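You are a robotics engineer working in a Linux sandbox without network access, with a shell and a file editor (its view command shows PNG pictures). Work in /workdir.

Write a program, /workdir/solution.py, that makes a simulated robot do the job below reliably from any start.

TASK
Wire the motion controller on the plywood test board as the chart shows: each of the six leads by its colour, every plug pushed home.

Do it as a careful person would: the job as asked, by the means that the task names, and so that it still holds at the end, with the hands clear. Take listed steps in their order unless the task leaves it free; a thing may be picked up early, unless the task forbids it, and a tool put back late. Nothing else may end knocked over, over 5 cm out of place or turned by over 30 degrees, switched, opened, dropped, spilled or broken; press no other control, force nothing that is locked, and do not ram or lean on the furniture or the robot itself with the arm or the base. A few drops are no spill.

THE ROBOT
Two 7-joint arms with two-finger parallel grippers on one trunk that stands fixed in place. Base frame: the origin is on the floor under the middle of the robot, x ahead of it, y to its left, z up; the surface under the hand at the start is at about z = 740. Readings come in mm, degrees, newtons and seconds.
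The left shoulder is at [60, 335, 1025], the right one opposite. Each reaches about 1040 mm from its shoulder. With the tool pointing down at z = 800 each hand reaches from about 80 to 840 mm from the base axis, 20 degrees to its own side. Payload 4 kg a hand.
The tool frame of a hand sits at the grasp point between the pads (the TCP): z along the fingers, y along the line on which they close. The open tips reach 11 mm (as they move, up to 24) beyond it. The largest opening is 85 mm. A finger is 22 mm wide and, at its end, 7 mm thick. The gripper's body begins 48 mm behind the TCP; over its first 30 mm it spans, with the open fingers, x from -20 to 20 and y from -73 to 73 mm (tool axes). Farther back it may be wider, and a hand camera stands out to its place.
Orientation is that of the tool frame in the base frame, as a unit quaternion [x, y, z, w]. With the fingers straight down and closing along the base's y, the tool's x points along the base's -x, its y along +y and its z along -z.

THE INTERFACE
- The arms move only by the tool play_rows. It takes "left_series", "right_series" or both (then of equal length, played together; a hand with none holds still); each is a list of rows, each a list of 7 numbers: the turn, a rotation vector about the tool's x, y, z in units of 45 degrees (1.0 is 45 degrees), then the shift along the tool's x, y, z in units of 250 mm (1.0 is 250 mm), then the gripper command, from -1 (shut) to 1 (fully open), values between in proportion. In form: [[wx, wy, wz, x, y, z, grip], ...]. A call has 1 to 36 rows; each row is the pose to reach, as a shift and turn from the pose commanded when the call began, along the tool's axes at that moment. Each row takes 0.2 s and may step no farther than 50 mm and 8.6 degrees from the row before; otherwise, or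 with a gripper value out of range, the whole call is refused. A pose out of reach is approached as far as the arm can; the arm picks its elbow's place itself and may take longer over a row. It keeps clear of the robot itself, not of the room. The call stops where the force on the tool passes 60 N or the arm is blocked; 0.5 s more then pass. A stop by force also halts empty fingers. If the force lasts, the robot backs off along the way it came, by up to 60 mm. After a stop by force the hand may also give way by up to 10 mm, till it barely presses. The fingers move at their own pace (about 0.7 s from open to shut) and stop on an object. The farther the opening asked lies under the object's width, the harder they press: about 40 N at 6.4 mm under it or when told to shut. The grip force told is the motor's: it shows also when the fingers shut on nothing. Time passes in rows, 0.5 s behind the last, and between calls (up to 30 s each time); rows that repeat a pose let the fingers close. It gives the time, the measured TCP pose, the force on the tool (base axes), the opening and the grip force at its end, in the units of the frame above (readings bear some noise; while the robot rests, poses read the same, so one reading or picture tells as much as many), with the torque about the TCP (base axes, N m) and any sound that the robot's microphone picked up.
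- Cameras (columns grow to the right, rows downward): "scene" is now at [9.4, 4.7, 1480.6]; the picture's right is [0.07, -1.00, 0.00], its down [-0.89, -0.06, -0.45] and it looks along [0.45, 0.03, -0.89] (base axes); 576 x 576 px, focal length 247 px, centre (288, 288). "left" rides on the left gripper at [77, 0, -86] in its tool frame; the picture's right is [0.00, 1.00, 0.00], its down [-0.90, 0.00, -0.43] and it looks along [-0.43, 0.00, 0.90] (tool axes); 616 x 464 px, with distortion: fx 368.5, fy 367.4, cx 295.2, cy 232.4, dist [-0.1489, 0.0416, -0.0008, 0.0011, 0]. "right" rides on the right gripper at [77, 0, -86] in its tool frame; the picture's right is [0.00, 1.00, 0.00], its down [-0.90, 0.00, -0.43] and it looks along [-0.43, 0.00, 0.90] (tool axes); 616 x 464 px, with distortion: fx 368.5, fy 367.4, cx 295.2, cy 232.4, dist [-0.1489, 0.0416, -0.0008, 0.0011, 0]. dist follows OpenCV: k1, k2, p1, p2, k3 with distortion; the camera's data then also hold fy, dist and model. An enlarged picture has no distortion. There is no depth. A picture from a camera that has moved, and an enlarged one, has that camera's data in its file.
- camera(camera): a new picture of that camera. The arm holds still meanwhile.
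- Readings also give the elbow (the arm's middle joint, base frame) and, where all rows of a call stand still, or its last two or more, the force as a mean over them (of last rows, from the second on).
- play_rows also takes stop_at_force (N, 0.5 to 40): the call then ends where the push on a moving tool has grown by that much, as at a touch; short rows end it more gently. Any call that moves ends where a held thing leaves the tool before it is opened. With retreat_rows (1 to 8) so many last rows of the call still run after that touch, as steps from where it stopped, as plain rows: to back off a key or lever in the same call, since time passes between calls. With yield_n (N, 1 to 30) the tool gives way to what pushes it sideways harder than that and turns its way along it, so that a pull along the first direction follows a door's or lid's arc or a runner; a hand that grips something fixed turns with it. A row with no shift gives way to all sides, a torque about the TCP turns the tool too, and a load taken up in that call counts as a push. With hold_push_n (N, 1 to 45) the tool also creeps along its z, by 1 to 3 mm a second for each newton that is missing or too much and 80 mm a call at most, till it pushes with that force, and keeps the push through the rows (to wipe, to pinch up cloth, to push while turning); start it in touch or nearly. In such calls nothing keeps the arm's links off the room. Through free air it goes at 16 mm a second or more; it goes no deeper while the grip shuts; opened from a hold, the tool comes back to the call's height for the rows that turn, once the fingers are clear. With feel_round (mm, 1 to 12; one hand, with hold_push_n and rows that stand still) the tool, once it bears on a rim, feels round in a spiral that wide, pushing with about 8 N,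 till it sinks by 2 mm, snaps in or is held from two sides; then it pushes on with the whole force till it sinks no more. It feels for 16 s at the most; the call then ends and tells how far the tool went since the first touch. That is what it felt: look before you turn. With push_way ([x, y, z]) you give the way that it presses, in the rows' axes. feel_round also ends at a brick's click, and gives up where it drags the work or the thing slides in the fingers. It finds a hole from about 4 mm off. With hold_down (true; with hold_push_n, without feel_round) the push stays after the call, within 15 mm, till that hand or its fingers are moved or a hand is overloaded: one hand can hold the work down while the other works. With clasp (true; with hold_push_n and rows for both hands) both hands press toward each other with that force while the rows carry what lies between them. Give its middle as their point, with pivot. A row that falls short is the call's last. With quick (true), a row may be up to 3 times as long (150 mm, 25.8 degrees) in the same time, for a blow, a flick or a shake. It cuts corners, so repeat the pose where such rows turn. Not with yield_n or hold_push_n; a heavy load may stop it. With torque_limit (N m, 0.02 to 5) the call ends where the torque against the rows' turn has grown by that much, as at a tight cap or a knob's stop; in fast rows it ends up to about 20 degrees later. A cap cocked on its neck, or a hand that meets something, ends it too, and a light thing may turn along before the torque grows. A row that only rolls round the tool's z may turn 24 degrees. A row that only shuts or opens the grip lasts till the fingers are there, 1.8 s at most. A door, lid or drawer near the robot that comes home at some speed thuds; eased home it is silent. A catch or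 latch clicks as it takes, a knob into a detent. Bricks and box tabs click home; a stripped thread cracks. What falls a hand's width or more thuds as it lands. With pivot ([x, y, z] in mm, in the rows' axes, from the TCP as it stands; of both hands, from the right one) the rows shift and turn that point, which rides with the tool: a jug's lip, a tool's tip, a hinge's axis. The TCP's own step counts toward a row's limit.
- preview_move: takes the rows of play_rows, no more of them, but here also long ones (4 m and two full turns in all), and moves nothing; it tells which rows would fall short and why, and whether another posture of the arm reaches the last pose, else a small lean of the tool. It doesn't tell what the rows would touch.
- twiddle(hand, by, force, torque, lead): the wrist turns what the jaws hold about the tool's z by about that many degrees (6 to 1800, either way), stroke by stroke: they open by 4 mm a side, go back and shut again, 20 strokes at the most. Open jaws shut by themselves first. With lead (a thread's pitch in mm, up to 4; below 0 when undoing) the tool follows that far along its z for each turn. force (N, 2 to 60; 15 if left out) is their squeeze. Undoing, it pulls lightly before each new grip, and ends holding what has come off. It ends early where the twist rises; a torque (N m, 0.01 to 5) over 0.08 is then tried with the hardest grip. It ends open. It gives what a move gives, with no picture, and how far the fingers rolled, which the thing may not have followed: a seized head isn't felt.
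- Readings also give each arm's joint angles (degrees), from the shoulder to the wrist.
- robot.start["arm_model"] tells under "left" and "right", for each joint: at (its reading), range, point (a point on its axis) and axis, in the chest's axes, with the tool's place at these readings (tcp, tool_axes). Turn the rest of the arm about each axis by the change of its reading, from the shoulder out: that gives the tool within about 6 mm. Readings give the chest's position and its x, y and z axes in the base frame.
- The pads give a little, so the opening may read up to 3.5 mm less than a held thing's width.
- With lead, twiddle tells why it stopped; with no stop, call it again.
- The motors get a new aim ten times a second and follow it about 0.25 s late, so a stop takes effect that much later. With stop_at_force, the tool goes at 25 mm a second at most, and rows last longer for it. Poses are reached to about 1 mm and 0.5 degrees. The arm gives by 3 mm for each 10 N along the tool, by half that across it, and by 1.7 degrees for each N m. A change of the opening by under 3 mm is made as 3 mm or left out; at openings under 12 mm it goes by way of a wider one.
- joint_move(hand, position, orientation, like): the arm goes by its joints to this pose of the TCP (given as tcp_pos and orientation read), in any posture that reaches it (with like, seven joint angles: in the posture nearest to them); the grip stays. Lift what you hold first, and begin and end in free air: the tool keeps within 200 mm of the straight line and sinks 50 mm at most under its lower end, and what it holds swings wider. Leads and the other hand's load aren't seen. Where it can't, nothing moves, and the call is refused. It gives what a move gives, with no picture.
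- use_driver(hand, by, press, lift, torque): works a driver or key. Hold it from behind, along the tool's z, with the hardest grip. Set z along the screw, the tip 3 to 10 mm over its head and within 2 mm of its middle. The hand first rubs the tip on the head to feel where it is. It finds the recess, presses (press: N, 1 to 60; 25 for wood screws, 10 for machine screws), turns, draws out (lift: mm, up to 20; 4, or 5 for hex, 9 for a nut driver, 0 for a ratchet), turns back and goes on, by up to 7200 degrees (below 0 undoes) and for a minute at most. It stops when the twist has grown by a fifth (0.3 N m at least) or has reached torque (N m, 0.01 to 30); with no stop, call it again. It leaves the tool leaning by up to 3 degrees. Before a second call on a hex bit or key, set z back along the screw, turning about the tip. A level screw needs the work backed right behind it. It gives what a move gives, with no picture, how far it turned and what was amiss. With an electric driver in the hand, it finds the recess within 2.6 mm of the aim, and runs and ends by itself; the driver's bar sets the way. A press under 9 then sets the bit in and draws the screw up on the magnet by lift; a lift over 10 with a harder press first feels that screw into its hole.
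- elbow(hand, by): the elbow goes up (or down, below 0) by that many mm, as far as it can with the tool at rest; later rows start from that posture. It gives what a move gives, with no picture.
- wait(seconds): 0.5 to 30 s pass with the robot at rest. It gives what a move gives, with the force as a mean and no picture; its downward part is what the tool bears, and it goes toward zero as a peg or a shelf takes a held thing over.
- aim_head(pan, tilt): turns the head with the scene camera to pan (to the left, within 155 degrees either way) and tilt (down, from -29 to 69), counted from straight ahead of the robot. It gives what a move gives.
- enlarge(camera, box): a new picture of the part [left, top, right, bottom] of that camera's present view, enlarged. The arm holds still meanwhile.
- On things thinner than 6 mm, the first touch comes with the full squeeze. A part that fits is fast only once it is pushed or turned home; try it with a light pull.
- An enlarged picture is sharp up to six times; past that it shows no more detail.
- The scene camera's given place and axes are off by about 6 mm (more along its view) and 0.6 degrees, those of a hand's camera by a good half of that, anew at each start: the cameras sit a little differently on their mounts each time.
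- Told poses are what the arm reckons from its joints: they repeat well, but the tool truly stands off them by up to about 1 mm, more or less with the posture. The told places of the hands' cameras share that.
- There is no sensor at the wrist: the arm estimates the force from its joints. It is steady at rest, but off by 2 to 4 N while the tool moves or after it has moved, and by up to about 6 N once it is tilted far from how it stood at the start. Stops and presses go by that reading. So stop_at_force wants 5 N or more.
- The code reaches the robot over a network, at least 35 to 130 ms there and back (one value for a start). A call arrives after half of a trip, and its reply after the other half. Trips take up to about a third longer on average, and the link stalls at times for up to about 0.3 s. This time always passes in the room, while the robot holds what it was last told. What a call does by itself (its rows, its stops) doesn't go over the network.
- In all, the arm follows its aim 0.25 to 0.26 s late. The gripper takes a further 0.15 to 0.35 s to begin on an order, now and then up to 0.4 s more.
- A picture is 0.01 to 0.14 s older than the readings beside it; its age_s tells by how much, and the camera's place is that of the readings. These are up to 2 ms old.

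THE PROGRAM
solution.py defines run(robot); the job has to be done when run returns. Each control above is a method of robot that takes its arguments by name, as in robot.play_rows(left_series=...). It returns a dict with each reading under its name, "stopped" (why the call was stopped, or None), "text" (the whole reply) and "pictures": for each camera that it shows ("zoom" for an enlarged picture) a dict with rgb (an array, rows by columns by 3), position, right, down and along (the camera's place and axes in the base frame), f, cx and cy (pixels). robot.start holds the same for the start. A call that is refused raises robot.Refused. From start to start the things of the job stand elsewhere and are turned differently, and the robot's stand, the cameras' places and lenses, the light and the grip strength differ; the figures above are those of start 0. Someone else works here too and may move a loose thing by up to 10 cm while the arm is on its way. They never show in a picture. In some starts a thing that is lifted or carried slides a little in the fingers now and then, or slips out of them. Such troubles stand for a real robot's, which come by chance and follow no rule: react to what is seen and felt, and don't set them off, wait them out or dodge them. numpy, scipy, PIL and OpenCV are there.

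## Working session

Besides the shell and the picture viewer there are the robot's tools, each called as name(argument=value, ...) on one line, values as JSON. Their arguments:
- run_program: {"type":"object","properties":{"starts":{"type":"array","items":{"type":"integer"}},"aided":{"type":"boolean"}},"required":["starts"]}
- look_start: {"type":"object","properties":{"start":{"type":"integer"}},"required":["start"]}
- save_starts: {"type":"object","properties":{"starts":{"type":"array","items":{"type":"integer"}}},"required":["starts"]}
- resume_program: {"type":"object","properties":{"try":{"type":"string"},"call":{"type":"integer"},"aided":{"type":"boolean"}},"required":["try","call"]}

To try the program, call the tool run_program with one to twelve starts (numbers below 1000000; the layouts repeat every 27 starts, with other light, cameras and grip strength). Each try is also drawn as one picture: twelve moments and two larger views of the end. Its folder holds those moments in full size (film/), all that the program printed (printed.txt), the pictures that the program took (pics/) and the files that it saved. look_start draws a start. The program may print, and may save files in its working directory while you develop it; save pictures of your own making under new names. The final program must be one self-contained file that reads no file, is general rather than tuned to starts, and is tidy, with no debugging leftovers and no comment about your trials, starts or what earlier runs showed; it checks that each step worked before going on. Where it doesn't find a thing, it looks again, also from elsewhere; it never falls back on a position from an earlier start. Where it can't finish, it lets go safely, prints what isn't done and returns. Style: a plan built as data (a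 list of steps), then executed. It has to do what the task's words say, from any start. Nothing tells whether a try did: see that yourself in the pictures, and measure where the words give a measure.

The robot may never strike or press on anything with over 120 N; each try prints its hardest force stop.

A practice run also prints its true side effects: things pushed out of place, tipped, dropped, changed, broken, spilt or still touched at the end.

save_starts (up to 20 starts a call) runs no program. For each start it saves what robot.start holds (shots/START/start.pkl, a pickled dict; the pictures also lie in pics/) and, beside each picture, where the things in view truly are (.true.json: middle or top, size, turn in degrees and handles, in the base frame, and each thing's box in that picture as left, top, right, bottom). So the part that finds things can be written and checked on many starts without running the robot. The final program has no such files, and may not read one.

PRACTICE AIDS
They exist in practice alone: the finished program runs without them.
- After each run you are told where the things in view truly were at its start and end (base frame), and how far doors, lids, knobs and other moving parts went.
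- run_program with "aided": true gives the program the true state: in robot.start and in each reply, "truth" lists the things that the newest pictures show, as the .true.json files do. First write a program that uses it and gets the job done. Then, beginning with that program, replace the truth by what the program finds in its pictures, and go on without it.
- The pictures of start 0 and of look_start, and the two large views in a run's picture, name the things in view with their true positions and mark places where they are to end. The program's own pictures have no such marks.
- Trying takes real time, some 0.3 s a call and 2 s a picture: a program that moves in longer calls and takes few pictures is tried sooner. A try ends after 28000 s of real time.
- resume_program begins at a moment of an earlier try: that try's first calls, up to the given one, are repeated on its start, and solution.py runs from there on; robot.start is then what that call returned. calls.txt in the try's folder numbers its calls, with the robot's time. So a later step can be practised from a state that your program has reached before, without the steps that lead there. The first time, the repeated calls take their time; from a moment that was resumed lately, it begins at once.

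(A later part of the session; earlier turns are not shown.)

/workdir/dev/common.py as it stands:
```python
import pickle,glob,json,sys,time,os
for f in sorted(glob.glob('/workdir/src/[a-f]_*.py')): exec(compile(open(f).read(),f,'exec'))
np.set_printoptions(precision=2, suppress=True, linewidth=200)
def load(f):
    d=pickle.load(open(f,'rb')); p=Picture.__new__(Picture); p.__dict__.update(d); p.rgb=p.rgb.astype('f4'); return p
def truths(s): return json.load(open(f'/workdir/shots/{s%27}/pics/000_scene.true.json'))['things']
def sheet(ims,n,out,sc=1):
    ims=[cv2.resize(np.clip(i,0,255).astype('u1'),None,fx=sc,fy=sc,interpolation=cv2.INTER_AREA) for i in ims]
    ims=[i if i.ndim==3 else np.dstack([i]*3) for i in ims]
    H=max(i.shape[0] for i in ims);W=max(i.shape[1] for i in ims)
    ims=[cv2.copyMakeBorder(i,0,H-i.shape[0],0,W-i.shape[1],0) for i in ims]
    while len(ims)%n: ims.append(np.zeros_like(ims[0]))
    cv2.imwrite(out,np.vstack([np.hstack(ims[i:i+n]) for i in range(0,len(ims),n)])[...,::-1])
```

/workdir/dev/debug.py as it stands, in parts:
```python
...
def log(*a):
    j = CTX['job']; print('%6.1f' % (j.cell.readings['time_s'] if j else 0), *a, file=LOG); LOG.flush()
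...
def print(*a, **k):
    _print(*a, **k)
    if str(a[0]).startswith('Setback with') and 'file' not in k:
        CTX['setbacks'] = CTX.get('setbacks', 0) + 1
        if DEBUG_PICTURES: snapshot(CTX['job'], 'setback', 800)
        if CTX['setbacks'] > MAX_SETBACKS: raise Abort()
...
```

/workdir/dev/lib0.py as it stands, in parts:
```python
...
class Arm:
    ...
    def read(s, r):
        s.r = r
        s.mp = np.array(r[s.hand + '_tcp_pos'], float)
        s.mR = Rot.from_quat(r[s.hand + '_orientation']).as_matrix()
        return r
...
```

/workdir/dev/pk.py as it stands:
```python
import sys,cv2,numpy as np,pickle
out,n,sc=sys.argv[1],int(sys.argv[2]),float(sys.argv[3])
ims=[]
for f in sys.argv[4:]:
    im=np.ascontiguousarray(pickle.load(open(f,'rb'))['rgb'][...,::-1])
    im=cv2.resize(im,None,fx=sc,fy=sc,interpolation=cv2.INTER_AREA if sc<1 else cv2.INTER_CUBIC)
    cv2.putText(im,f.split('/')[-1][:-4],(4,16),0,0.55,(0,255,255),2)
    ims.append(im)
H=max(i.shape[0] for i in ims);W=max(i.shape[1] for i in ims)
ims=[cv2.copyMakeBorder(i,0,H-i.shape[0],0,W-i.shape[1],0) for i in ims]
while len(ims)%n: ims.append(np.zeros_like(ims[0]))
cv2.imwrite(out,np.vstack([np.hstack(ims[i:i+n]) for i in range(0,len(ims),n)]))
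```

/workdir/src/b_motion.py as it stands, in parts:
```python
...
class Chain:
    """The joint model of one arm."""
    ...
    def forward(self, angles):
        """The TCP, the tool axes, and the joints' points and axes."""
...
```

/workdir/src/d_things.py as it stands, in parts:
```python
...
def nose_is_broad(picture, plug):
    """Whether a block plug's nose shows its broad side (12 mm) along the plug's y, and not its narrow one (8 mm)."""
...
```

run_program(starts=[3,19,22,9,5,1,4,7], aided=true)

```text
start 3: the program ran to its end; ended at 1012 s after 579 calls; force stops 0; side effects: none; picture: runs/017_start3/film.png
truly, at the start (base frame, mm): red lead middle [605.0, -400.0, 743.0]; red plug middle [590.0, -296.0, 747.0], turned -89.0 degrees; red plug middle [630.0, -298.0, 747.0], turned -82.0 degrees; green lead middle [732.0, 343.0, 743.0]; green plug middle [694.0, 245.0, 747.0], turned -95.0 degrees; green plug middle [734.0, 238.0, 747.0], turned -92.0 degrees; blue lead middle [473.0, -288.0, 743.0]; blue plug middle [419.0, -197.0, 747.0], turned -67.0 degrees; blue plug middle [457.0, -184.0, 747.0], turned -60.0 degrees; yellow lead middle [521.0, 253.0, 743.0]; yellow plug middle [453.0, 173.0, 746.0], turned -115.0 degrees; yellow plug middle [487.0, 153.0, 746.0], turned -106.0 degrees; white lead middle [720.0, -396.0, 743.0]; white plug middle [678.0, -300.0, 746.0], turned -76.0 degrees; white plug middle [717.0, -291.0, 746.0], turned -61.0 degrees; black lead middle [614.0, 297.0, 743.0]
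truly, at the end (base frame, mm): red lead middle [598.0, 72.0, 900.0]; red plug middle [670.0, 63.0, 823.0], turned -90.0 degrees; red plug middle [559.0, 80.0, 793.0], turned 90.0 degrees; green lead middle [622.0, 76.0, 866.0]; green plug middle [670.0, 5.0, 823.0], turned 90.0 degrees; green plug middle [560.0, 38.0, 793.0], turned -91.0 degrees; blue lead middle [589.0, 62.0, 889.0]; blue plug middle [670.0, 121.0, 823.0], turned -90.0 degrees; blue plug middle [560.0, -4.0, 793.0], turned 90.0 degrees; yellow lead middle [643.0, -30.0, 820.0]; yellow plug middle [668.0, -117.0, 791.0], turned 120.0 degrees; yellow plug middle [560.0, -46.0, 793.0], turned -92.0 degrees; white lead middle [607.0, -170.0, 807.0]; white plug middle [560.0, -88.0, 793.0], turned 89.0 degrees; white plug middle [664.0, -173.0, 785.0], turned -60.0 degrees; black lead middle [622.0, -82.0, 886.0]

start 19: the program ran to its end; ended at 742 s after 424 calls; force stops 0; side effects: cw y plug in is still touched; cw y plug out is still touched; cw y lead is still touched; picture: runs/017_start19/film.png
truly, at the start (base frame, mm): red lead middle [612.0, -386.0, 743.0]; red plug middle [579.0, -287.0, 747.0], turned -65.0 degrees; red plug middle [618.0, -281.0, 747.0], turned -85.0 degrees; green lead middle [746.0, 356.0, 743.0]; green plug middle [695.0, 266.0, 747.0], turned -103.0 degrees; green plug middle [733.0, 253.0, 747.0], turned -100.0 degrees; blue lead middle [465.0, -356.0, 743.0]; blue plug middle [416.0, -263.0, 747.0], turned -70.0 degrees; blue plug middle [455.0, -251.0, 747.0], turned -63.0 degrees; yellow lead middle [485.0, 296.0, 743.0]; yellow plug middle [498.0, 191.0, 746.0], turned -68.0 degrees; yellow plug middle [536.0, 203.0, 746.0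], turned -58.0 degrees; white lead middle [677.0, -404.0, 743.0]; white plug middle [676.0, -299.0, 746.0], turned -97.0 degrees; white plug middle [713.0, -306.0, 746.0], turned -92.0 degrees; black lead middle [598.0, 362.0, 743.0]
truly, at the end (base frame, mm): red lead middle [612.0, -386.0, 743.0]; red plug middle [579.0, -287.0, 747.0], turned -65.0 degrees; red plug middle [618.0, -281.0, 747.0], turned -85.0 degrees; green lead middle [451.0, 13.0, 1073.0]; green plug middle [485.0, 16.0, 973.0], turned 89.0 degrees; green plug middle [359.0, -56.0, 1010.0], turned -84.0 degrees; blue lead middle [465.0, -356.0, 743.0]; blue plug middle [455.0, -251.0, 747.0], turned -63.0 degrees; yellow lead middle [611.0, -41.0, 802.0]; yellow plug middle [560.0, -46.0, 793.0], turned -90.0 degrees; yellow plug middle [668.0, -117.0, 791.0], turned 120.0 degrees; white lead middle [609.0, -167.0, 800.0]; white plug middle [560.0, -88.0, 793.0], turned 89.0 degrees; white plug middle [664.0, -173.0, 785.0], turned -60.0 degrees; black lead middle [568.0, -63.0, 841.0]; black plug middle [559.0, -130.0, 795.0], turned -90.0 degrees
Setback with the black lead from POWER to SUPPLY: the left hand fell short of [353.  18. 839.].
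Setback with the black lead from POWER to SUPPLY: stopped in row 11 (left hand): the held thing left the tool; the commanded pose is now the measured one.
Setback with the black lead from POWER to SUPPLY: the lead has slipped from the left hand.
Setback with the green lead from Y to Y MOTOR: stopped in row 6 (right hand): the arm was blocked; the commanded pose is now the measured one.
Setback with the green lead from Y to Y MOTOR: stopped in row 5 (right hand): the arm was blocked; the commanded pose is now the measured one.
ABORTED

start 22: the program ran to its end; ended at 487 s after 255 calls; force stops 0; side effects: cw limit plug in is still touched; cw limit lead is still touched; picture: runs/017_start22/film.png
truly, at the start (base frame, mm): red lead middle [656.0, -203.0, 744.0]; red plug middle [644.0, -101.0, 747.0], turned -20.0 degrees; red plug middle [675.0, -99.0, 747.0], turned -2.0 degrees; green lead middle [699.0, 470.0, 745.0]; green plug middle [730.0, 371.0, 747.0], turned -159.0 degrees; green plug middle [765.0, 389.0, 747.0], turned -115.0 degrees; blue lead middle [483.0, -124.0, 743.0]; blue plug middle [478.0, -19.0, 747.0], turned -95.0 degrees; blue plug middle [518.0, -25.0, 747.0], turned -88.0 degrees; yellow lead middle [550.0, 379.0, 743.0]; yellow plug middle [471.0, 310.0, 746.0], turned -124.0 degrees; yellow plug middle [502.0, 285.0, 746.0], turned -114.0 degrees; white lead middle [709.0, -212.0, 744.0]; white plug middle [752.0, -113.0, 746.0], turned -124.0 degrees; white plug middle [766.0, -131.0, 746.0], turned 174.0 degrees; black lead middle [702.0, 494.0, 754.0]
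truly, at the end (base frame, mm): red lead middle [738.0, -195.0, 754.0]; red plug middle [675.0, -112.0, 747.0], turned -142.0 degrees; red plug middle [695.0, -105.0, 747.0], turned -152.0 degrees; green lead middle [699.0, 470.0, 745.0]; green plug middle [730.0, 371.0, 747.0], turned -159.0 degrees; green plug middle [765.0, 389.0, 747.0], turned -115.0 degrees; blue lead middle [483.0, -124.0, 743.0]; blue plug middle [478.0, -19.0, 747.0], turned -95.0 degrees; blue plug middle [518.0, -25.0, 747.0], turned -88.0 degrees; yellow lead middle [514.0, 173.0, 1079.0]; yellow plug middle [550.0, 176.0, 982.0], turned 119.0 degrees; yellow plug middle [437.0, 86.0, 1010.0], turned -62.0 degrees; white lead middle [654.0, -13.0, 868.0]; white plug middle [714.0, -23.0, 785.0], turned -153.0 degrees; white plug middle [610.0, 62.0, 793.0], turned 90.0 degrees; black lead middle [702.0, 494.0, 754.0]
Setback with the white lead from PROBE to PLATE: the fingers met something over the white plug.
Setback with the white lead from PROBE to PLATE: the fingers met something over the white plug.
Setback with the white lead from PROBE to PLATE: the fingers met something over the white plug.
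Setback with the yellow lead from LIMIT to SENSOR: the left hand fell short of [459. 161. 866.].
Setback with the yellow lead from LIMIT to SENSOR: stopped in row 12 (right hand): the held thing left the tool; the commanded pose is now the measured one.
ABORTED

start 9: the program ran to its end; ended at 802 s after 382 calls; force stops 0; side effects: none; picture: runs/017_start9/film.png
truly, at the start (base frame, mm): red lead middle [682.0, -209.0, 748.0]; red plug middle [649.0, -113.0, 748.0], turned -78.0 degrees; red plug middle [688.0, -105.0, 747.0], turned 61.0 degrees; green lead middle [700.0, 502.0, 744.0]; green plug middle [717.0, 400.0, 747.0], turned -151.0 degrees; green plug middle [735.0, 407.0, 747.0], turned 176.0 degrees; blue lead middle [415.0, -159.0, 743.0]; blue plug middle [433.0, -55.0, 747.0], turned -107.0 degrees; blue plug middle [471.0, -70.0, 747.0], turned -101.0 degrees; yellow lead middle [345.0, 361.0, 743.0]; yellow plug middle [378.0, 261.0, 746.0], turned -56.0 degrees; yellow plug middle [413.0, 281.0, 746.0], turned -47.0 degrees; white lead middle [648.0, -284.0, 743.0]; white plug middle [617.0, -183.0, 746.0], turned -82.0 degrees; white plug middle [657.0, -179.0, 746.0], turned -28.0 degrees; black lead middle [646.0, 512.0, 744.0]
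truly, at the end (base frame, mm): red lead middle [689.0, -208.0, 747.0]; red plug middle [653.0, -112.0, 747.0], turned 49.0 degrees; red plug middle [688.0, -105.0, 747.0], turned 48.0 degrees; green lead middle [700.0, 502.0, 744.0]; green plug middle [717.0, 400.0, 747.0], turned -151.0 degrees; green plug middle [735.0, 407.0, 747.0], turned 176.0 degrees; blue lead middle [415.0, -159.0, 743.0]; blue plug middle [433.0, -55.0, 747.0], turned -107.0 degrees; blue plug middle [471.0, -70.0, 747.0], turned -101.0 degrees; yellow lead middle [349.0, 361.0, 743.0]; yellow plug middle [399.0, 270.0, 746.0], turned -32.0 degrees; yellow plug middle [413.0, 281.0, 746.0], turned -6.0 degrees; white lead middle [404.0, 330.0, 749.0]; white plug middle [400.0, 204.0, 747.0], turned 142.0 degrees; white plug middle [337.0, 368.0, 750.0], turned 56.0 degrees; black lead middle [646.0, 512.0, 744.0]
Setback with the white lead from PROBE to PLATE: the white plug does not go into PROBE.
Setback with the white lead from PROBE to PLATE: the white plug does not hang free and square.
Setback with the white lead from PROBE to PLATE: the white plug does not hang free and square.
Setback with the white lead from PROBE to PLATE: the white plug does not hang free and square.
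Setback with the white lead from PROBE to PLATE: the white plug does not hang free and square.
ABORTED

start 5: the program ran to its end; ended at 627 s after 331 calls; force stops 0; side effects: cw limit lead is still touched; picture: runs/017_start5/film.png
truly, at the start (base frame, mm): red lead middle [650.0, -283.0, 744.0]; red plug middle [593.0, -197.0, 747.0], turned 6.0 degrees; red plug middle [619.0, -182.0, 748.0], turned -59.0 degrees; green lead middle [761.0, 384.0, 743.0]; green plug middle [777.0, 280.0, 747.0], turned -65.0 degrees; green plug middle [814.0, 294.0, 747.0], turned -62.0 degrees; blue lead middle [438.0, -245.0, 743.0]; blue plug middle [433.0, -140.0, 747.0], turned -95.0 degrees; blue plug middle [472.0, -146.0, 747.0], turned -88.0 degrees; yellow lead middle [407.0, 313.0, 743.0]; yellow plug middle [430.0, 210.0, 746.0], turned -62.0 degrees; yellow plug middle [466.0, 226.0, 746.0], turned -53.0 degrees; white lead middle [689.0, -257.0, 743.0]; white plug middle [670.0, -148.0, 746.0], turned -32.0 degrees; white plug middle [713.0, -161.0, 746.0], turned -90.0 degrees; black lead middle [598.0, 447.0, 743.0]
truly, at the end (base frame, mm): red lead middle [646.0, -285.0, 743.0]; red plug middle [593.0, -197.0, 747.0], turned -58.0 degrees; red plug middle [619.0, -183.0, 747.0], turned 86.0 degrees; green lead middle [761.0, 384.0, 743.0]; green plug middle [777.0, 280.0, 747.0], turned -65.0 degrees; green plug middle [814.0, 294.0, 747.0], turned -62.0 degrees; blue lead middle [438.0, -245.0, 743.0]; blue plug middle [433.0, -140.0, 747.0], turned -95.0 degrees; blue plug middle [472.0, -146.0, 747.0], turned -88.0 degrees; yellow lead middle [472.0, 304.0, 1115.0]; yellow plug middle [496.0, 302.0, 1025.0],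 turned 80.0 degrees; yellow plug middle [449.0, 307.0, 1004.0], turned 144.0 degrees; white lead middle [608.0, -69.0, 804.0]; white plug middle [560.0, 12.0, 793.0], turned 90.0 degrees; white plug middle [664.0, -73.0, 785.0], turned -63.0 degrees; black lead middle [598.0, 447.0, 743.0]
Setback with the white lead from PROBE to PLATE: the left hand fell short of [338. 118. 871.].
Setback with the yellow lead from LIMIT to SENSOR: stopped in row 5 (right hand): the held thing left the tool; the commanded pose is now the measured one.
Setback with the yellow lead from LIMIT to SENSOR: the lead has slipped from the right hand.
Setback with the yellow lead from LIMIT to SENSOR: the yellow plug does not hang free and square.
Setback with the yellow lead from LIMIT to SENSOR: the yellow lead is not to be seen.
ABORTED

start 1: the program ran to its end; ended at 1148 s after 650 calls; force stops 0; side effects: none; picture: runs/017_start1/film.png
truly, at the start (base frame, mm): red lead middle [669.0, -305.0, 743.0]; red plug middle [664.0, -200.0, 747.0], turned -95.0 degrees; red plug middle [703.0, -206.0, 747.0], turned -88.0 degrees; green lead middle [729.0, 387.0, 743.0]; green plug middle [742.0, 283.0, 747.0], turned -66.0 degrees; green plug middle [780.0, 296.0, 747.0], turned -64.0 degrees; blue lead middle [540.0, -296.0, 743.0]; blue plug middle [472.0, -216.0, 747.0], turned -57.0 degrees; blue plug middle [507.0, -196.0, 747.0], turned -50.0 degrees; yellow lead middle [491.0, 342.0, 743.0]; yellow plug middle [527.0, 243.0, 746.0], turned -55.0 degrees; yellow plug middle [562.0, 264.0, 746.0], turned -45.0 degrees; white lead middle [738.0, -362.0, 743.0]; white plug middle [744.0, -257.0, 746.0], turned -103.0 degrees; white plug middle [782.0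, -267.0, 746.0], turned -88.0 degrees; black lead middle [655.0, 385.0, 743.0]
truly, at the end (base frame, mm): red lead middle [680.0, 74.0, 828.0]; red plug middle [610.0, 130.0, 793.0], turned 89.0 degrees; red plug middle [720.0, 113.0, 823.0], turned -90.0 degrees; green lead middle [680.0, 127.0, 858.0]; green plug middle [720.0, 55.0, 823.0], turned 90.0 degrees; green plug middle [610.0, 88.0, 793.0], turned -90.0 degrees; blue lead middle [690.0, 69.0, 842.0]; blue plug middle [610.0, 46.0, 793.0], turned 91.0 degrees; blue plug middle [720.0, 170.0, 823.0], turned -91.0 degrees; yellow lead middle [651.0, -64.0, 814.0]; yellow plug middle [718.0, -67.0, 791.0], turned -62.0 degrees; yellow plug middle [610.0, 4.0, 793.0], turned -91.0 degrees; white lead middle [653.0, -119.0, 800.0]; white plug middle [610.0, -38.0, 793.0], turned 89.0 degrees; white plug middle [714.0, -123.0, 785.0], turned -60.0 degrees; black lead middle [626.0, -6.0, 832.0]
Setback with the yellow lead from LIMIT to SENSOR: the left hand fell short of [487.  79. 851.].
Setback with the yellow lead from LIMIT to SENSOR: joint_move was refused: it found no way there; nothing moved.
Setback with the black lead from POWER to SUPPLY: the left hand fell short of [400.  57. 836.].

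start 4: the program ran to its end; ended at 610 s after 352 calls; force stops 0; side effects: cw power lead is still touched; picture: runs/017_start4/film.png
truly, at the start (base frame, mm): red lead middle [675.0, -236.0, 745.0]; red plug middle [608.0, -151.0, 748.0], turned -60.0 degrees; red plug middle [641.0, -140.0, 748.0], turned -58.0 degrees; green lead middle [639.0, 455.0, 743.0]; green plug middle [682.0, 359.0, 747.0], turned -37.0 degrees; green plug middle [715.0, 384.0, 747.0], turned -68.0 degrees; blue lead middle [474.0, -208.0, 743.0]; blue plug middle [518.0, -113.0, 747.0], turned -122.0 degrees; blue plug middle [550.0, -136.0, 747.0], turned -116.0 degrees; yellow lead middle [395.0, 374.0, 743.0]; yellow plug middle [377.0, 270.0, 746.0], turned -85.0 degrees; yellow plug middle [417.0, 271.0, 746.0], turned -75.0 degrees; white lead middle [641.0, -222.0, 743.0]; white plug middle [687.0, -126.0, 746.0], turned -75.0 degrees; white plug middle [719.0, -153.0, 746.0], turned 52.0 degrees; black lead middle [581.0, 506.0, 744.0]
truly, at the end (base frame, mm): red lead middle [606.0, -261.0, 754.0]; red plug middle [584.0, -161.0, 747.0], turned 7.0 degrees; red plug middle [605.0, -159.0, 747.0], turned -3.0 degrees; green lead middle [639.0, 455.0, 743.0]; green plug middle [682.0, 359.0, 747.0], turned -29.0 degrees; green plug middle [715.0, 384.0, 747.0], turned -60.0 degrees; blue lead middle [474.0, -208.0, 743.0]; blue plug middle [518.0, -113.0, 747.0], turned -122.0 degrees; blue plug middle [550.0, -136.0, 747.0], turned -116.0 degrees; yellow lead middle [613.0, 109.0, 802.0]; yellow plug middle [560.0, 104.0, 793.0], turned -91.0 degrees; yellow plug middle [668.0, 33.0, 791.0], turned 118.0 degrees; white lead middle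 [608.0, -19.0, 803.0]; white plug middle [560.0, 62.0, 793.0], turned 89.0 degrees; white plug middle [664.0, -23.0, 785.0], turned -60.0 degrees; black lead middle [475.0, 298.0, 1115.0]
Setback with the yellow lead from LIMIT to SENSOR: the left hand fell short of [411. 157. 846.].
Setback with the black lead from POWER to SUPPLY: the left hand fell short of [407. 155. 845.].
Setback with the black lead from POWER to SUPPLY: stopped in row 12 (right hand): the held thing left the tool; the commanded pose is now the measured one.
Setback with the black lead from POWER to SUPPLY: the lead has slipped from the right hand.
Setback with the black lead from POWER to SUPPLY: the black plug does not hang free and square.
ABORTED

start 7: the program ran to its end; ended at 1093 s after 622 calls; force stops 0; side effects: none; picture: runs/017_start7/film.png
truly, at the start (base frame, mm): red lead middle [601.0, -329.0, 743.0]; red plug middle [586.0, -225.0, 747.0], turned -89.0 degrees; red plug middle [626.0, -227.0, 747.0], turned -82.0 degrees; green lead middle [666.0, 393.0, 744.0]; green plug middle [675.0, 288.0, 748.0], turned -73.0 degrees; green plug middle [715.0, 301.0, 747.0], turned 5.0 degrees; blue lead middle [416.0, -206.0, 743.0]; blue plug middle [403.0, -102.0, 747.0], turned -91.0 degrees; blue plug middle [443.0, -104.0, 747.0], turned -84.0 degrees; yellow lead middle [393.0, 373.0, 743.0]; yellow plug middle [433.0, 276.0, 746.0], turned -52.0 degrees; yellow plug middle [467.0, 298.0, 746.0], turned -43.0 degrees; white lead middle [819.0, -264.0, 743.0]; white plug middle [770.0, -172.0, 746.0], turned -72.0 degrees; white plug middle [808.0, -160.0, 746.0], turned -56.0 degrees; black lead middle [644.0, 354.0, 743.0]
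truly, at the end (base frame, mm): red lead middle [601.0, -329.0, 743.0]; red plug middle [586.0, -225.0, 747.0], turned -89.0 degrees; red plug middle [626.0, -227.0, 747.0], turned -82.0 degrees; green lead middle [324.0, 108.0, 744.0]; green plug middle [369.0, 271.0, 747.0], turned -58.0 degrees; green plug middle [333.0, -39.0, 749.0], turned -74.0 degrees; blue lead middle [416.0, -206.0, 743.0]; blue plug middle [403.0, -102.0, 747.0], turned 156.0 degrees; blue plug middle [443.0, -104.0, 747.0], turned -39.0 degrees; yellow lead middle [613.0, 8.0, 802.0]; yellow plug middle [560.0, 4.0, 793.0], turned -91.0 degrees; yellow plug middle [668.0, -67.0, 791.0], turned 119.0 degrees; white lead middle [609.0, -118.0, 800.0]; white plug middle [560.0, -38.0, 793.0], turned 89.0 degrees; white plug middle [664.0, -123.0, 785.0], turned -63.0 degrees; black lead middle [577.0, 6.0, 831.0]
Setback with the green lead from Y to Y MOTOR: stopped in row 7 (left hand): the held thing left the tool; the commanded pose is now the measured one.
Setback with the green lead from Y to Y MOTOR: the lead has slipped from the left hand.
Setback with the green lead from Y to Y MOTOR: the green plug does not hang free and square.
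Setback with the green lead from Y to Y MOTOR: the green plug does not hang free and square.
Setback with the green lead from Y to Y MOTOR: the green plug does not hang free and square.
ABORTED
```

```bash
cd /workdir; grep -h "fell short" runs/017_*/log.txt | cut -c1-230; cat > dev/lg.sh <<'EOF'
#!/bin/bash
# usage: lg.sh run_dir [width]
grep -v "^  File\|^    [a-z~]\|^  *[~^]" $1/log.txt | grep -v "^ *[0-9.]* > \(withdraw\|calibrate\|find_\|best_\|aim\|survey\|take_for\|plug_in\|gather\|carry\|inspect\|hand_over\)\|spot_plugs\|fit_socket\|spot_board\|fit_board\|SNAP [hp]\|< pick_up\|< hand_over\|< plug_in\|< take_for\|moved px\|nose_is_broad.*True\|push 2}" | sed "s/true centre off (plug axes)//; s/'stopped in row 3.*//; s/! play_rows {'hold_push_n': /push /; s/tool went since the first touch//; s/  */ /g" | cut -c1-${2:-200}
EOF
dev/lg.sh runs/017_start3 150
```

```text
 323.0   SETBACK in reach_for_hanging the left hand fell short of [487.  79. 851.] | l [462 91 851] w84.9 F[0 1 -2] q[6 41 -40 97 32 53 -124] | r [493 56 1127] w12.9 F[6 -3 -2] q[16 35 -8 59 -40 88 -41]
 543.0   SETBACK in reach_for_hanging the left hand fell short of [400.  57. 836.] | l [388 87 885] w84.9 F[0 0 0] q[27 23 -6 112 -6 42 -118] | r [448 -23 1100] w12.9 F[0 -2 -1] q[51 27 -21 80 52 91 112]
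 465.1   SETBACK in reach_for_hanging the left hand fell short of [353.  18. 839.] | l [338 39 882] w85.2 F[0 -1 0] q[43 22 2 114 -9 39 -125] | r [397 -74 1096] w13.2 F[0 0 0] q[78 17 15 94 40 81 115]
 455.2   SETBACK in reach_for_hanging the left hand fell short of [459. 161. 866.] | l [420 160 866] w85.1 F[-1 2 -1] q[-1 26 -23 115 -2 36 -109] | r [451 80 1122] w13.2 F[0 0 2] q[60 40 -19 53 55 103 119]
 335.7   SETBACK in reach_for_hanging the left hand fell short of [411. 157. 846.] | l [372 156 845] w84.8 F[0 -1 0] q[1 24 -22 126 -8 26 -103] | r [397 75 1098] w13.2 F[1 -1 0] q[62 38 -24 63 54 104 109]
 510.6   SETBACK in reach_for_hanging the left hand fell short of [407. 155. 845.] | l [368 156 845] w84.8 F[1 -1 1] q[3 24 -21 125 -6 28 -106] | r [396 75 1099] w13.2 F[1 1 0] q[61 38 -26 63 55 104 109]
 125.0   SETBACK in reach_for_hanging the left hand fell short of [338. 118. 871.] | l [338 126 882] w85.3 F[-1 2 -1] q[-49 57 -85 145 -78 -23 -42] | r [418 5 1137] w11.9 F[1 0 1] q[59 26 30 59 -13 98 -124]
 61.6 > pick_up white
 81.6 > reach_for_hanging right left white
 100.9 spot_hanging [9, 10] q 1.00 d [-6.3 0.7 5.3] tilt [-1.3 1.6] 2 yaw 98 ERR [-0.1 -1.1 -0.1] yaw -80.0 tilt 3
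 105.1 fit_plug [9, 10, 11, 12] q 0.92 d [-0. -0.1 0.1] tilt [-2.7 1.4] 3 yaw 100 ERR [-0.1 -1. 0. ] yaw -80.0 tilt 3
 109.2 INHAND taken left white pic14 w 12.0 [ 1.6 0.1 -0.1] yaw -79.0 tilt 2
 122.9 > reach_for_hanging left right white
 146.9 spot_hanging [17, 18] q 1.00 d [-3.2 -0.3 -2.4] tilt [1.3 2.8] 3 yaw 179 ERR [-1.7 -0.6 0.3] yaw 95.0 tilt 2
 151.2 fit_plug [17, 18, 19, 20] q 0.90 d [0.1 0.5 0.6] tilt [1.1 1.5] 2 yaw -178 ERR [-1.8 -0.1 0.9] yaw 95.0 tilt 2
 155.2 INHAND taken right white pic22 w 13.2 [-0.9 0.7 -0.1] yaw 92.0 tilt 2
 172.2 INHAND aimed left white pic25 w 12.0 [ 1.3 0.3 -0. ] yaw -59.0 tilt 4
 176.9 push 20.0, 'feel_round': 5} ['the left : [-1.0, 2.7, -10.9]', 'heard: snap', 
 201.0 INHAND aimed right white pic28 w 13.2 [-1.7 0.6 0.7] yaw 90.0 tilt 1
 204.8 push 20.0, 'feel_round': 5} ['the right : [-1.0, 0.4, -10.0]', 'heard: snap', 
 217.4 > pick_up yellow
 235.7 > reach_for_hanging left right yellow
 264.5 spot_hanging [37, 38] q 0.88 d [-8.1 0.6 -5.4] tilt [2.2 1.9] 3 yaw -131 ERR [-0.9 -0.9 0.2] yaw -100.0 tilt 4
 269.1 fit_plug [37, 38, 39, 40] q 0.70 d [-0. 0.8 0. ] tilt [2.8 2.5] 4 yaw 168 ERR [-0.8 -0.2 0.2] yaw -100.0 tilt 4
 273.1 INHAND taken right yellow pic42 w 12.8 [-0.4 0.7 -0.1] yaw -101.0 tilt 3
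 286.8 > reach_for_hanging right left yellow
 298.2 spot_hanging [45, 46] q 0.96 d [ -6.6 -4.2 -16.4] tilt [1.2 1.2] 2 yaw 91 ERR [-0.4 -2.6 -1.7] yaw 89.0 tilt 2
 302.5 fit_plug [45, 46, 47, 48] q 0.91 d [0.3 1.1 0.5] tilt [2.3 1.3] 3 yaw 92 ERR [-0.2 -1.6 -1.2] yaw 89.0 tilt 2
 306.3 INHAND taken left yellow pic50 w 12.0 [ 1.1 0. -1.1] yaw 91.0 tilt 2
 321.6 INHAND aimed left yellow pic53 w 12.0 [ 1.4 0.7 -1.3] yaw 120.0 tilt 1
 325.4 push 20.0, 'feel_round': 5} ['the left : [-0.2, 0.0, -9.8]', 'heard: snap', 
 343.6 INHAND aimed right yellow pic56 w 12.8 [-0.4 0.8 -0.6] yaw -90.0 tilt 1
 347.2 push 20.0, 'feel_round': 5} ['the right : [-0.1, 0.2, -9.5]', 'heard: snap', 
 358.0 > pick_up black
 379.1 > reach_for_hanging left right black
 407.6 spot_hanging [65, 66] q 0.97 d [-6.3 -0.3 -5.4] tilt [2.9 2.2] 4 yaw 176
 412.2 fit_plug [65, 66, 67, 68] q 0.92 d [-0.3 0.4 0.6] tilt [3. 1.3] 3 yaw 175
 429.9 > reach_for_hanging right left black
 441.1 spot_hanging [73, 74] q 1.00 d [ -4.1 -3.2 -15.2] tilt [-0.1 1.4] 1 yaw 91
 445.4 fit_plug [73, 74, 75, 76] q 0.96 d [ 0.2 -0.1 -0.1] tilt [0.3 1.4] 1 yaw 91
 469.5 push 20.0, 'feel_round': 5} ['the left : [-1.0, 1.9, -8.6]', 'heard: snap', 
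 493.9 push 20.0, 'feel_round': 5} ['the right : [-1.3, -0.1, -8.2]', 'heard: snap', 
 506.1 > pick_up green
 528.2 > reach_for_hanging left right green
 584.2 spot_hanging [101, 102] q 0.86 d [-4.6 0.6 3.9] tilt [3.1 1.2] 3 yaw 173 ERR [-0.4 -1.1 -0.5] yaw -99.0 tilt 3
 589.4 fit_plug [101, 102, 103, 104] q 0.87 d [-0.8 0.3 0.6] tilt [2.8 0.7] 3 yaw 171 ERR [-1.3 -0.7 0.2] yaw -99.0 tilt 3
 593.2 INHAND taken right green pic106 w 14.8 [-1.1 1.4 0.7] yaw -99.0 tilt 4
 607.0 > reach_for_hanging right left green
 618.0 spot_hanging [109, 110] q 0.98 d [-3.1 -4.4 -8.5] tilt [0.9 0.5] 1 yaw 86 ERR [-0.1 -1.7 -1.8] yaw 87.0 tilt 1
 623.2 fit_plug [109, 110, 111, 112] q 0.94 d [0.1 1.4 0.8] tilt [0.7 0.4] 1 yaw 87 ERR [ 0. -0.2 -1. ] yaw 87.0 tilt 1
 623.2 nose_is_broad pic112 -> False
 627.0 INHAND taken left green pic114 w 14.0 [-0.3 0.2 -0.6] yaw 87.0 tilt 1
 642.6 INHAND aimed left green pic117 w 14.0 [-0.4 -0.5 -0.8] yaw 90.0 tilt 1
 646.5 push 20.0, 'feel_round': 5} ['the left : [0.2, 1.2, -9.9]', 'heard: snap', 
 663.9 INHAND aimed right green pic120 w 14.8 [-1.1 0.4 0.4] yaw -90.0 tilt 1
 667.4 push 20.0, 'feel_round': 5} ['the right : [-0.7, 0.1, -9.7]', 'heard: snap', 
 678.8 > pick_up red
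 696.9 > reach_for_hanging right left red
 728.7 spot_hanging [132, 133] q 0.95 d [ 8.7 -3.5 -0.8] tilt [-3.5 -1.8] 4 yaw 79 ERR [-0.7 -2. -1.2] yaw -102.0 tilt 3
 733.8 fit_plug [132, 133, 134, 135] q 0.94 d [ 0.3 1.1 -0.1] tilt [-3.4 -1.9] 4 yaw 79 ERR [-0.4 -0.9 -1.2] yaw -102.0 tilt 3
 733.8 nose_is_broad pic135 -> False
 737.6 INHAND taken left red pic137 w 14.0 [-0.9 0.1 -0.9] yaw -101.0 tilt 4
 752.4 > reach_for_hanging left right red
 776.3 spot_hanging [140, 141] q 0.92 d [ 4.1 -1.5 -9.3] tilt [ 2.3 -2.7] 4 yaw 175 ERR [-0.4 -1.1 -0.7] yaw 83.0 tilt 4
 781.3 fit_plug [140, 141, 142, 143] q 0.93 d [-0.8 0.1 0.6] tilt [ 2.1 -2.2] 3 yaw 174 ERR [-1.1 -0.9 -0.1] yaw 83.0 tilt 4
 784.9 INHAND taken right red pic145 w 14.8 [-1.7 0.5 1. ] yaw 84.0 tilt 4
 799.5 INHAND aimed left red pic148 w 14.0 [-0.7 -0.1 -0.8] yaw -89.0 tilt 1
 803.2 push 20.0, 'feel_round': 5} ['the left : [0.5, 1.3, -9.8]', 'heard: snap', 
 822.0 INHAND aimed right red pic151 w 14.8 [-2.1 0.5 0.1] yaw 90.0 tilt 1
 826.0 push 20.0, 'feel_round': 5} ['the right : [-1.1, 0.3, -9.8]', 'heard: snap', 
 838.1 > pick_up blue
 853.4 > reach_for_hanging right left blue
 892.6 spot_hanging [165, 166] q 1.00 d [ 5.5 -2.6 -2.3] tilt [-3.4 -1.4] 4 yaw 79 ERR [ 0.1 -1.1 -0.7] yaw -100.0 tilt 3
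 897.1 fit_plug [165, 166, 167, 168] q 0.97 d [ 0.1 -0.3 -0.3] tilt [-3.3 -1.3] 4 yaw 79 ERR [ 0.3 -1.3 -1. ] yaw -100.0 tilt 3
 897.1 nose_is_broad pic168 -> False
 900.9 INHAND taken left blue pic170 w 14.0 [ 2.3 -0.4 -0.4] yaw -101.0 tilt 4
 915.0 > reach_for_hanging left right blue
 939.3 spot_hanging [173, 174] q 1.00 d [ 3.4 0. -7.6] tilt [ 1.6 -1.9] 2 yaw 176 ERR [-1. -0.4 -0.9] yaw 84.0 tilt 3
 944.3 fit_plug [173, 174, 175, 176] q 0.96 d [-0.5 0.1 0.3] tilt [ 1.4 -2.4] 3 yaw 175 ERR [-1.7 -0.2 -0.6] yaw 84.0 tilt 3
 948.6 INHAND taken right blue pic178 w 14.8 [-1.7 1.4 0.1] yaw 85.0 tilt 3
 963.7 INHAND aimed left blue pic181 w 14.0 [ 1.6 0.3 -0.3] yaw -89.0 tilt 0
 970.3 push 20.0, 'feel_round': 5} ['the left : [-0.3, -1.4, -13.2]', 'heard: snap', 
 987.1 INHAND aimed right blue pic184 w 14.8 [-2.5 0.5 -0.5] yaw 90.0 tilt 0
 990.8 push 20.0, 'feel_round': 5} ['the right : [-0.9, 0.3, -9.4]', 'heard: snap', 
1011.9 END
```

```bash
cd /workdir && cat > dev/z1.py <<'EOF'
exec(open('dev/common.py').read())
st=pickle.load(open('shots/0/start.pkl','rb')); C={h:Chain(st,h) for h in ('left','right')}
def skel(h,q):
    tcp,tool,p,_=C[h].forward(np.array(q,float))
    segs={'upper':(p[1],p[3]),'fore':(p[3],p[5]),'hand':(p[5],tcp-60*tool[:,2]),'cam':(tcp+tool@[77,0,-86],tcp+tool@[77,0,-120]),'fing':(tcp-60*tool[:,2],tcp+20*tool[:,2])}
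    return {k:a+(b-a)*np.linspace(0,1,30)[:,None] for k,(a,b) in segs.items()}
def gap(ql,qr):
    L,R=skel('left',ql),skel('right',qr)
    return sorted((round(np.linalg.norm(a[:,None]-b[None],axis=2).min()),k,m) for k,a in L.items() for m,b in R.items())[:3]
if __name__=='__main__':
  for f in sorted(glob.glob('runs/01[57]_*/log.txt')):
    for l in open(f):
        if 'fell short' in l or 'blocked' in l:
            q=[list(map(float,x.split())) for x in re.findall(r'q\[([^\]]*)\]',l)]
            print(f[5:-8],l[:7],l[19:80],gap(*q))
EOF
python3 dev/z1.py
```

```text
015_start1  272.6   reach_for_hanging the left hand fell short of [460. 102. 910 [(69, 'fore', 'cam'), (81, 'hand', 'fing'), (92, 'hand', 'cam')]
015_start1  275.3   withdraw the left hand fell short of [ 477.  100. 1000.] | l [(83, 'fore', 'cam'), (88, 'hand', 'fing'), (95, 'hand', 'cam')]
015_start1  277.9   withdraw the left hand fell short of [ 477.  100. 1000.] | l [(83, 'fore', 'cam'), (88, 'hand', 'fing'), (95, 'hand', 'cam')]
015_start1  280.6   withdraw the left hand fell short of [ 477.  100. 1000.] | l [(83, 'fore', 'cam'), (88, 'hand', 'fing'), (95, 'hand', 'cam')]
015_start2  142.4   reach_for_hanging the left hand fell short of [410. 174. 851 [(107, 'hand', 'fing'), (122, 'fore', 'fing'), (122, 'fore', 'hand')]
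015_start2  200.4   reach_for_hanging the left hand fell short of [335. 138. 850 [(71, 'fore', 'cam'), (71, 'hand', 'cam'), (87, 'hand', 'fing')]
015_start2  202.9   withdraw the left hand fell short of [ 332.  185. 1000.] | l [(69, 'hand', 'cam'), (70, 'fore', 'cam'), (82, 'hand', 'fing')]
015_start2  205.5   withdraw the left hand fell short of [ 332.  185. 1000.] | l [(69, 'hand', 'cam'), (70, 'fore', 'cam'), (82, 'hand', 'fing')]
015_start22  154.7   reach_for_hanging the left hand fell short of [382. 134. 850 [(78, 'fore', 'cam'), (81, 'hand', 'cam'), (87, 'hand', 'fing')]
015_start3  366.6   reach_for_hanging the left hand fell short of [342.  25. 843 [(64, 'hand', 'cam'), (65, 'fore', 'cam'), (98, 'hand', 'fing')]
015_start5  337.8   reach_for_hanging the left hand fell short of [410. 149. 909 [(85, 'fore', 'cam'), (89, 'hand', 'fing'), (95, 'hand', 'cam')]
015_start5  340.8   withdraw the left hand fell short of [424. 148. 999.] | l [4 [(85, 'fore', 'cam'), (89, 'hand', 'fing'), (95, 'hand', 'cam')]
015_start5  343.6   withdraw the left hand fell short of [424. 148. 999.] | l [4 [(85, 'fore', 'cam'), (89, 'hand', 'fing'), (95, 'hand', 'cam')]
015_start5  346.4   withdraw the left hand fell short of [424. 148. 999.] | l [4 [(85, 'fore', 'cam'), (89, 'hand', 'fing'), (95, 'hand', 'cam')]
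017_start1  323.0   reach_for_hanging the left hand fell short of [487.  79. 851 [(29, 'hand', 'fing'), (53, 'fore', 'fing'), (84, 'fore', 'hand')]
017_start1  543.0   reach_for_hanging the left hand fell short of [400.  57. 836 [(92, 'fore', 'hand'), (92, 'hand', 'hand'), (95, 'fore', 'fore')]
017_start19  465.1   reach_for_hanging the left hand fell short of [353.  18. 839 [(96, 'fore', 'hand'), (96, 'hand', 'hand'), (106, 'fore', 'fore')]Traceback (most recent call last):
  File "/workdir/dev/z1.py", line 15, in <module>
    print(f[5:-8],l[:7],l[19:80],gap(*q))
                                 ~~~^^^^
TypeError: gap() missing 2 required positional arguments: 'ql' and 'qr'
```

```bash
cd /workdir && dev/lg.sh runs/017_start19 250 | sed -n '/pick_up black/,$p'; dev/lg.sh runs/017_start22 250 | grep -v "spot_h\|fit_plug\|INHAND"
```

```text
 366.8 > pick_up black
 387.7 > reach_for_hanging left right black
 408.4 spot_hanging [66, 67] q 0.94 d [ 8.5 -3.3 -5.5] tilt [2.7 0.2] 3 yaw -146
 413.7 fit_plug [66, 67, 68, 69] q 0.50 d [-5.9 2.9 2.8] tilt [2.8 0. ] 3 yaw -145
 427.4 spot_hanging [71, 72] q 0.96 d [-3.5 0.8 1.4] tilt [ 2.6 -1.4] 3 yaw -174
 431.5 fit_plug [71, 72, 73, 74] q 0.88 d [ 1.1 -0. -0.4] tilt [2.6 0.6] 3 yaw -171
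 449.8 > reach_for_hanging right left black
 460.9 spot_hanging [79, 80] q 0.90 d [ 2.6 -1.9 -13.7] tilt [-3.2 -3. ] 4 yaw 91
 465.1 SETBACK in reach_for_hanging the left hand fell short of [353. 18. 839.] | l [338 39 882] w85.2 F[0 -1 0] q[43 22 2 114 -9 39 -125] | r [397 -74 1096] w13.2 F[0 0 0] q[78 17 15 94 40 81 115]
 465.1 SNAP setback pic81
 471.6 > pick_up black
 471.6 > reach_for_hanging right left black
 485.3 spot_hanging [83, 84] q 0.90 d [-0.8 -1.2 -0.2] tilt [-2.7 -2.6] 4 yaw 86
 489.5 fit_plug [83, 84, 85, 86] q 0.93 d [ 0.6 -0. 0.4] tilt [-1.3 -3.5] 4 yaw 97
 498.5 ! play_rows {} ['stopped in row 11 (left hand): the held thing left the tool; the commanded pose is now the measured one']
 498.5 SETBACK in carry_to_station stopped in row 11 (left hand): the held thing left the tool; the commanded pose is now the measured one | l [459 18 929] w0.0 F[1 -2 -2] q[55 34 29 86 -18 65 -140] | r [344 -74 1040] w12.8 F[0 0 1] q[81 6 11 113 40 
 498.5 SNAP setback pic89
 498.5 SETBACK in gather the lead has slipped from the left hand | l [459 18 929] w0.0 F[1 -2 -2] q[55 34 29 86 -18 65 -140] | r [344 -74 1040] w12.8 F[0 0 1] q[81 6 11 113 40 64 95]
 498.5 SNAP setback pic90
 508.2 > pick_up black
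 508.2 > reach_for_hanging right left black
 522.0 spot_hanging [92, 93] q 1.00 d [ 0.6 -4.1 -1.4] tilt [-3.1 -1.3] 3 yaw 95
 526.6 fit_plug [92, 93, 94, 95] q 0.88 d [-0.1 0.6 0.2] tilt [-0.6 -1.2] 1 yaw 97
 549.4 push 20.0, 'feel_round': 5} ['the left : [-0.4, 0.6, -7.5]', 'heard: snap', 
 574.4 push 20.0, 'feel_round': 5} ['the right : [-0.6, -0.1, -8.4]', 'heard: snap', 
 587.6 > pick_up green
 609.7 > reach_for_hanging left right green
 652.2 spot_hanging [116, 117] q 0.76 d [-5.8 6.5 -0.7] tilt [3.2 1.3] 3 yaw 171 ERR [-0.3 -0.1 -1.5] yaw -100.0 tilt 3
 657.3 fit_plug [116, 117, 118, 119] q 0.82 d [-0.7 0.1 0.3] tilt [3.3 1.1] 3 yaw 171 ERR [-1. 0.1 -1.2] yaw -100.0 tilt 3
 661.3 INHAND taken right green pic121 w 14.8 [-1.9 -0.1 -1.5] yaw -99.0 tilt 3
 675.0 > reach_for_hanging right left green
 686.0 spot_hanging [124, 125] q 0.96 d [ -1.8 -1.7 -13.3] tilt [ 7.4 -0.3] 7 yaw 88 ERR [ 1.4 -1. -1.1] yaw 87.0 tilt 8
 699.0 spot_hanging [127, 128] q 0.95 d [-0.4 -2.9 -0.7] tilt [7.4 0.1] 7 yaw 89 ERR [ 1.8 -1.2 -2.5] yaw 89.0 tilt 8
 711.9 spot_hanging [130, 131] q 0.94 d [-0.3 1.1 0.4] tilt [7.5 0.2] 7 yaw 91 ERR [ 1. -1.2 -1.4] yaw 90.0 tilt 8
 724.7 spot_hanging [133, 134] q 0.95 d [-0.1 1.7 1.3] tilt [ 6.6 -0.2] 7 yaw 92 ERR [ 1.1 -0.5 -0.5] yaw 90.0 tilt 8
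 729.1 fit_plug [133, 134, 135, 136] q 0.82 d [-0.5 -0.5 -0. ] tilt [7.7 0.3] 8 yaw 90 ERR [ 0.7 -1.2 -0.6] yaw 90.0 tilt 8
 729.1 nose_is_broad pic136 -> False
 732.8 INHAND taken left green pic138 w 14.0 [ 0.4 -0.5 -0.3] yaw 89.0 tilt 8
 737.7 ! play_rows {} ['stopped in row 6 (right hand): the arm was blocked; the commanded pose is now the measured one']
 737.7 SETBACK in carry_to_station stopped in row 6 (right hand): the arm was blocked; the commanded pose is now the measured one | l [486 31 990] w14.0 F[-6 -7 -9] q[8 24 -14 97 -32 51 -89] | r [344 -56 1027] w14.8 F[6 6 5] q[69 2 -4 125 55 50 77]
 737.7 SNAP setback pic139
 737.7 > pick_up green
 741.4 ! play_rows {} ['stopped in row 5 (right hand): the arm was blocked; the commanded pose is now the measured one']
 741.4 SETBACK in carry_to_station stopped in row 5 (right hand): the arm was blocked; the commanded pose is now the measured one | l [486 30 990] w14.0 F[-8 -6 -5] q[8 24 -14 97 -32 50 -89] | r [342 -57 1026] w14.8 F[6 5 4] q[69 2 -5 125 55 50 77]
 741.4 SNAP setback pic140
 741.4 ABORTED
 741.4 END
 55.8 > pick_up white
 70.9 ! play_rows {'stop_at_force': 8} ["stopped in row 5 (right hand): the force on the tool changed by as much as was asked; the commanded pose now lies on the row's line, as far along as t"]
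 70.9 SETBACK in pick_up the fingers met something over the white plug | l [480 339 1061] w30.0 F[-2 0 0] q[-6 16 -6 86 1 79 -90] | r [764 -136 778] w18.5 F[-1 0 3] q[25 72 36 37 -34 72 -117]
 70.9 SNAP setback pic8
 86.5 > pick_up white
 100.5 ! play_rows {'stop_at_force': 8} ["stopped in row 5 (right hand): the force on the tool changed by as much as was asked; the commanded pose now lies on the row's line, as far along as t"]
 100.5 SETBACK in pick_up the fingers met something over the white plug | l [480 339 1061] w30.0 F[0 0 0] q[-6 16 -6 86 1 79 -90] | r [762 -133 778] w18.5 F[0 -1 3] q[25 72 35 36 -33 73 -118]
 100.5 SNAP setback pic12
 116.1 > pick_up white
 130.4 ! play_rows {'stop_at_force': 8} ["stopped in row 5 (right hand): the force on the tool changed by as much as was asked; the commanded pose now lies on the row's line, as far along as t"]
 130.4 SETBACK in pick_up the fingers met something over the white plug | l [480 339 1061] w30.0 F[-1 0 1] q[-6 16 -6 86 1 79 -90] | r [764 -135 778] w19.5 F[0 0 2] q[26 72 36 36 -34 72 -118]
 130.4 SNAP setback pic16
 147.6 > pick_up white
 170.8 > reach_for_hanging right left white
 244.9 > reach_for_hanging left right white
 298.4 push 20.0, 'feel_round': 5} ['the left : [-1.6, 4.9, -8.2]', 
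 305.9 push 20.0, 'pivot': [6.45, 0.0, 32.0]} ['heard: snap']
 308.1 push 2} []
 332.8 push 20.0, 'feel_round': 5} ['the right : [-2.8, 0.0, -10.9]', 'heard: snap', 
 345.2 > pick_up yellow
 364.0 > reach_for_hanging left right yellow
 424.6 > reach_for_hanging right left yellow
 455.2 SETBACK in reach_for_hanging the left hand fell short of [459. 161. 866.] | l [420 160 866] w85.1 F[-1 2 -1] q[-1 26 -23 115 -2 36 -109] | r [451 80 1122] w13.2 F[0 0 2] q[60 40 -19 53 55 103 119]
 455.2 SNAP setback pic75
 462.4 > pick_up yellow
 462.4 > reach_for_hanging right left yellow
 486.8 ! play_rows {} ['stopped in row 12 (right hand): the held thing left the tool; the commanded pose is now the measured one']
 486.8 SETBACK in carry_to_station stopped in row 12 (right hand): the held thing left the tool; the commanded pose is now the measured one | l [543 187 1002] w11.9 F[1 2 1] q[-5 18 -4 105 -42 47 -92] | r [363 75 1002] w0.0 F[0 1 1] q[56 23 -24 99 51
 486.8 SNAP setback pic83
 486.8 ABORTED
 486.8 END
```

```bash
cd /workdir && grep -h "left the tool\|blocked" runs/017_start{4,5,7}/log.txt | grep SETB | cut -c1-60,130-330; grep "SNAP setback" runs/017_start{4,5,7}/log.txt; python3 dev/pk.py out/a.png 3 1 runs/017_start19/p{089,139}_scene.pkl runs/017_start22/p083_scene.pkl $(for s in 4 5 7; do n=$(grep -A2 "SETBACK.*left the tool" runs/017_start$s/log.txt | grep -o "SNAP setback pic[0-9]*" | head -1 | grep -o "[0-9]*$"); printf "runs/017_start$s/p%03d_scene.pkl " $n; done)
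```

```text
 542.5   SETBACK in carry_to_station stopped in row 12 (righmeasured one | l [494 186 1000] w12.0 F[2 -1 0] q[-5 12 -4 113 -44 45 -90] | r [312 74 1001] w0.0 F[0 0 1] q[57 23 -30 101 52 66 69]
 422.8   SETBACK in carry_to_station stopped in row 5 (righteasured one | l [504 143 1004] w11.9 F[0 1 0] q[-4 15 -9 109 -42 45 -98] | r [309 16 991] w0.0 F[0 -2 0] q[49 18 -36 110 52 64 69]
 664.1   SETBACK in hand_over stopped in row 7 (left hand): one | l [408 150 856] w0.0 F[0 1 -1] q[11 26 -16 114 3 38 -117] | r [410 -97 1103] w15.3 F[-1 0 -2] q[66 15 2 96 45 82 114]
runs/017_start4/log.txt: 335.7     SNAP setback pic64
runs/017_start4/log.txt: 510.6     SNAP setback pic99
runs/017_start4/log.txt: 542.5     SNAP setback pic107
runs/017_start4/log.txt: 542.5     SNAP setback pic108
runs/017_start4/log.txt: 609.4     SNAP setback pic115
runs/017_start5/log.txt: 125.0     SNAP setback pic18
runs/017_start5/log.txt: 422.8     SNAP setback pic72
runs/017_start5/log.txt: 422.8     SNAP setback pic73
runs/017_start5/log.txt: 622.5     SNAP setback pic104
runs/017_start5/log.txt: 622.5     SNAP setback pic113
runs/017_start7/log.txt: 664.1     SNAP setback pic128
runs/017_start7/log.txt: 664.1     SNAP setback pic129
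runs/017_start7/log.txt: 774.7     SNAP setback pic149
runs/017_start7/log.txt: 944.4     SNAP setback pic184
runs/017_start7/log.txt:1092.9     SNAP setback pic213
```

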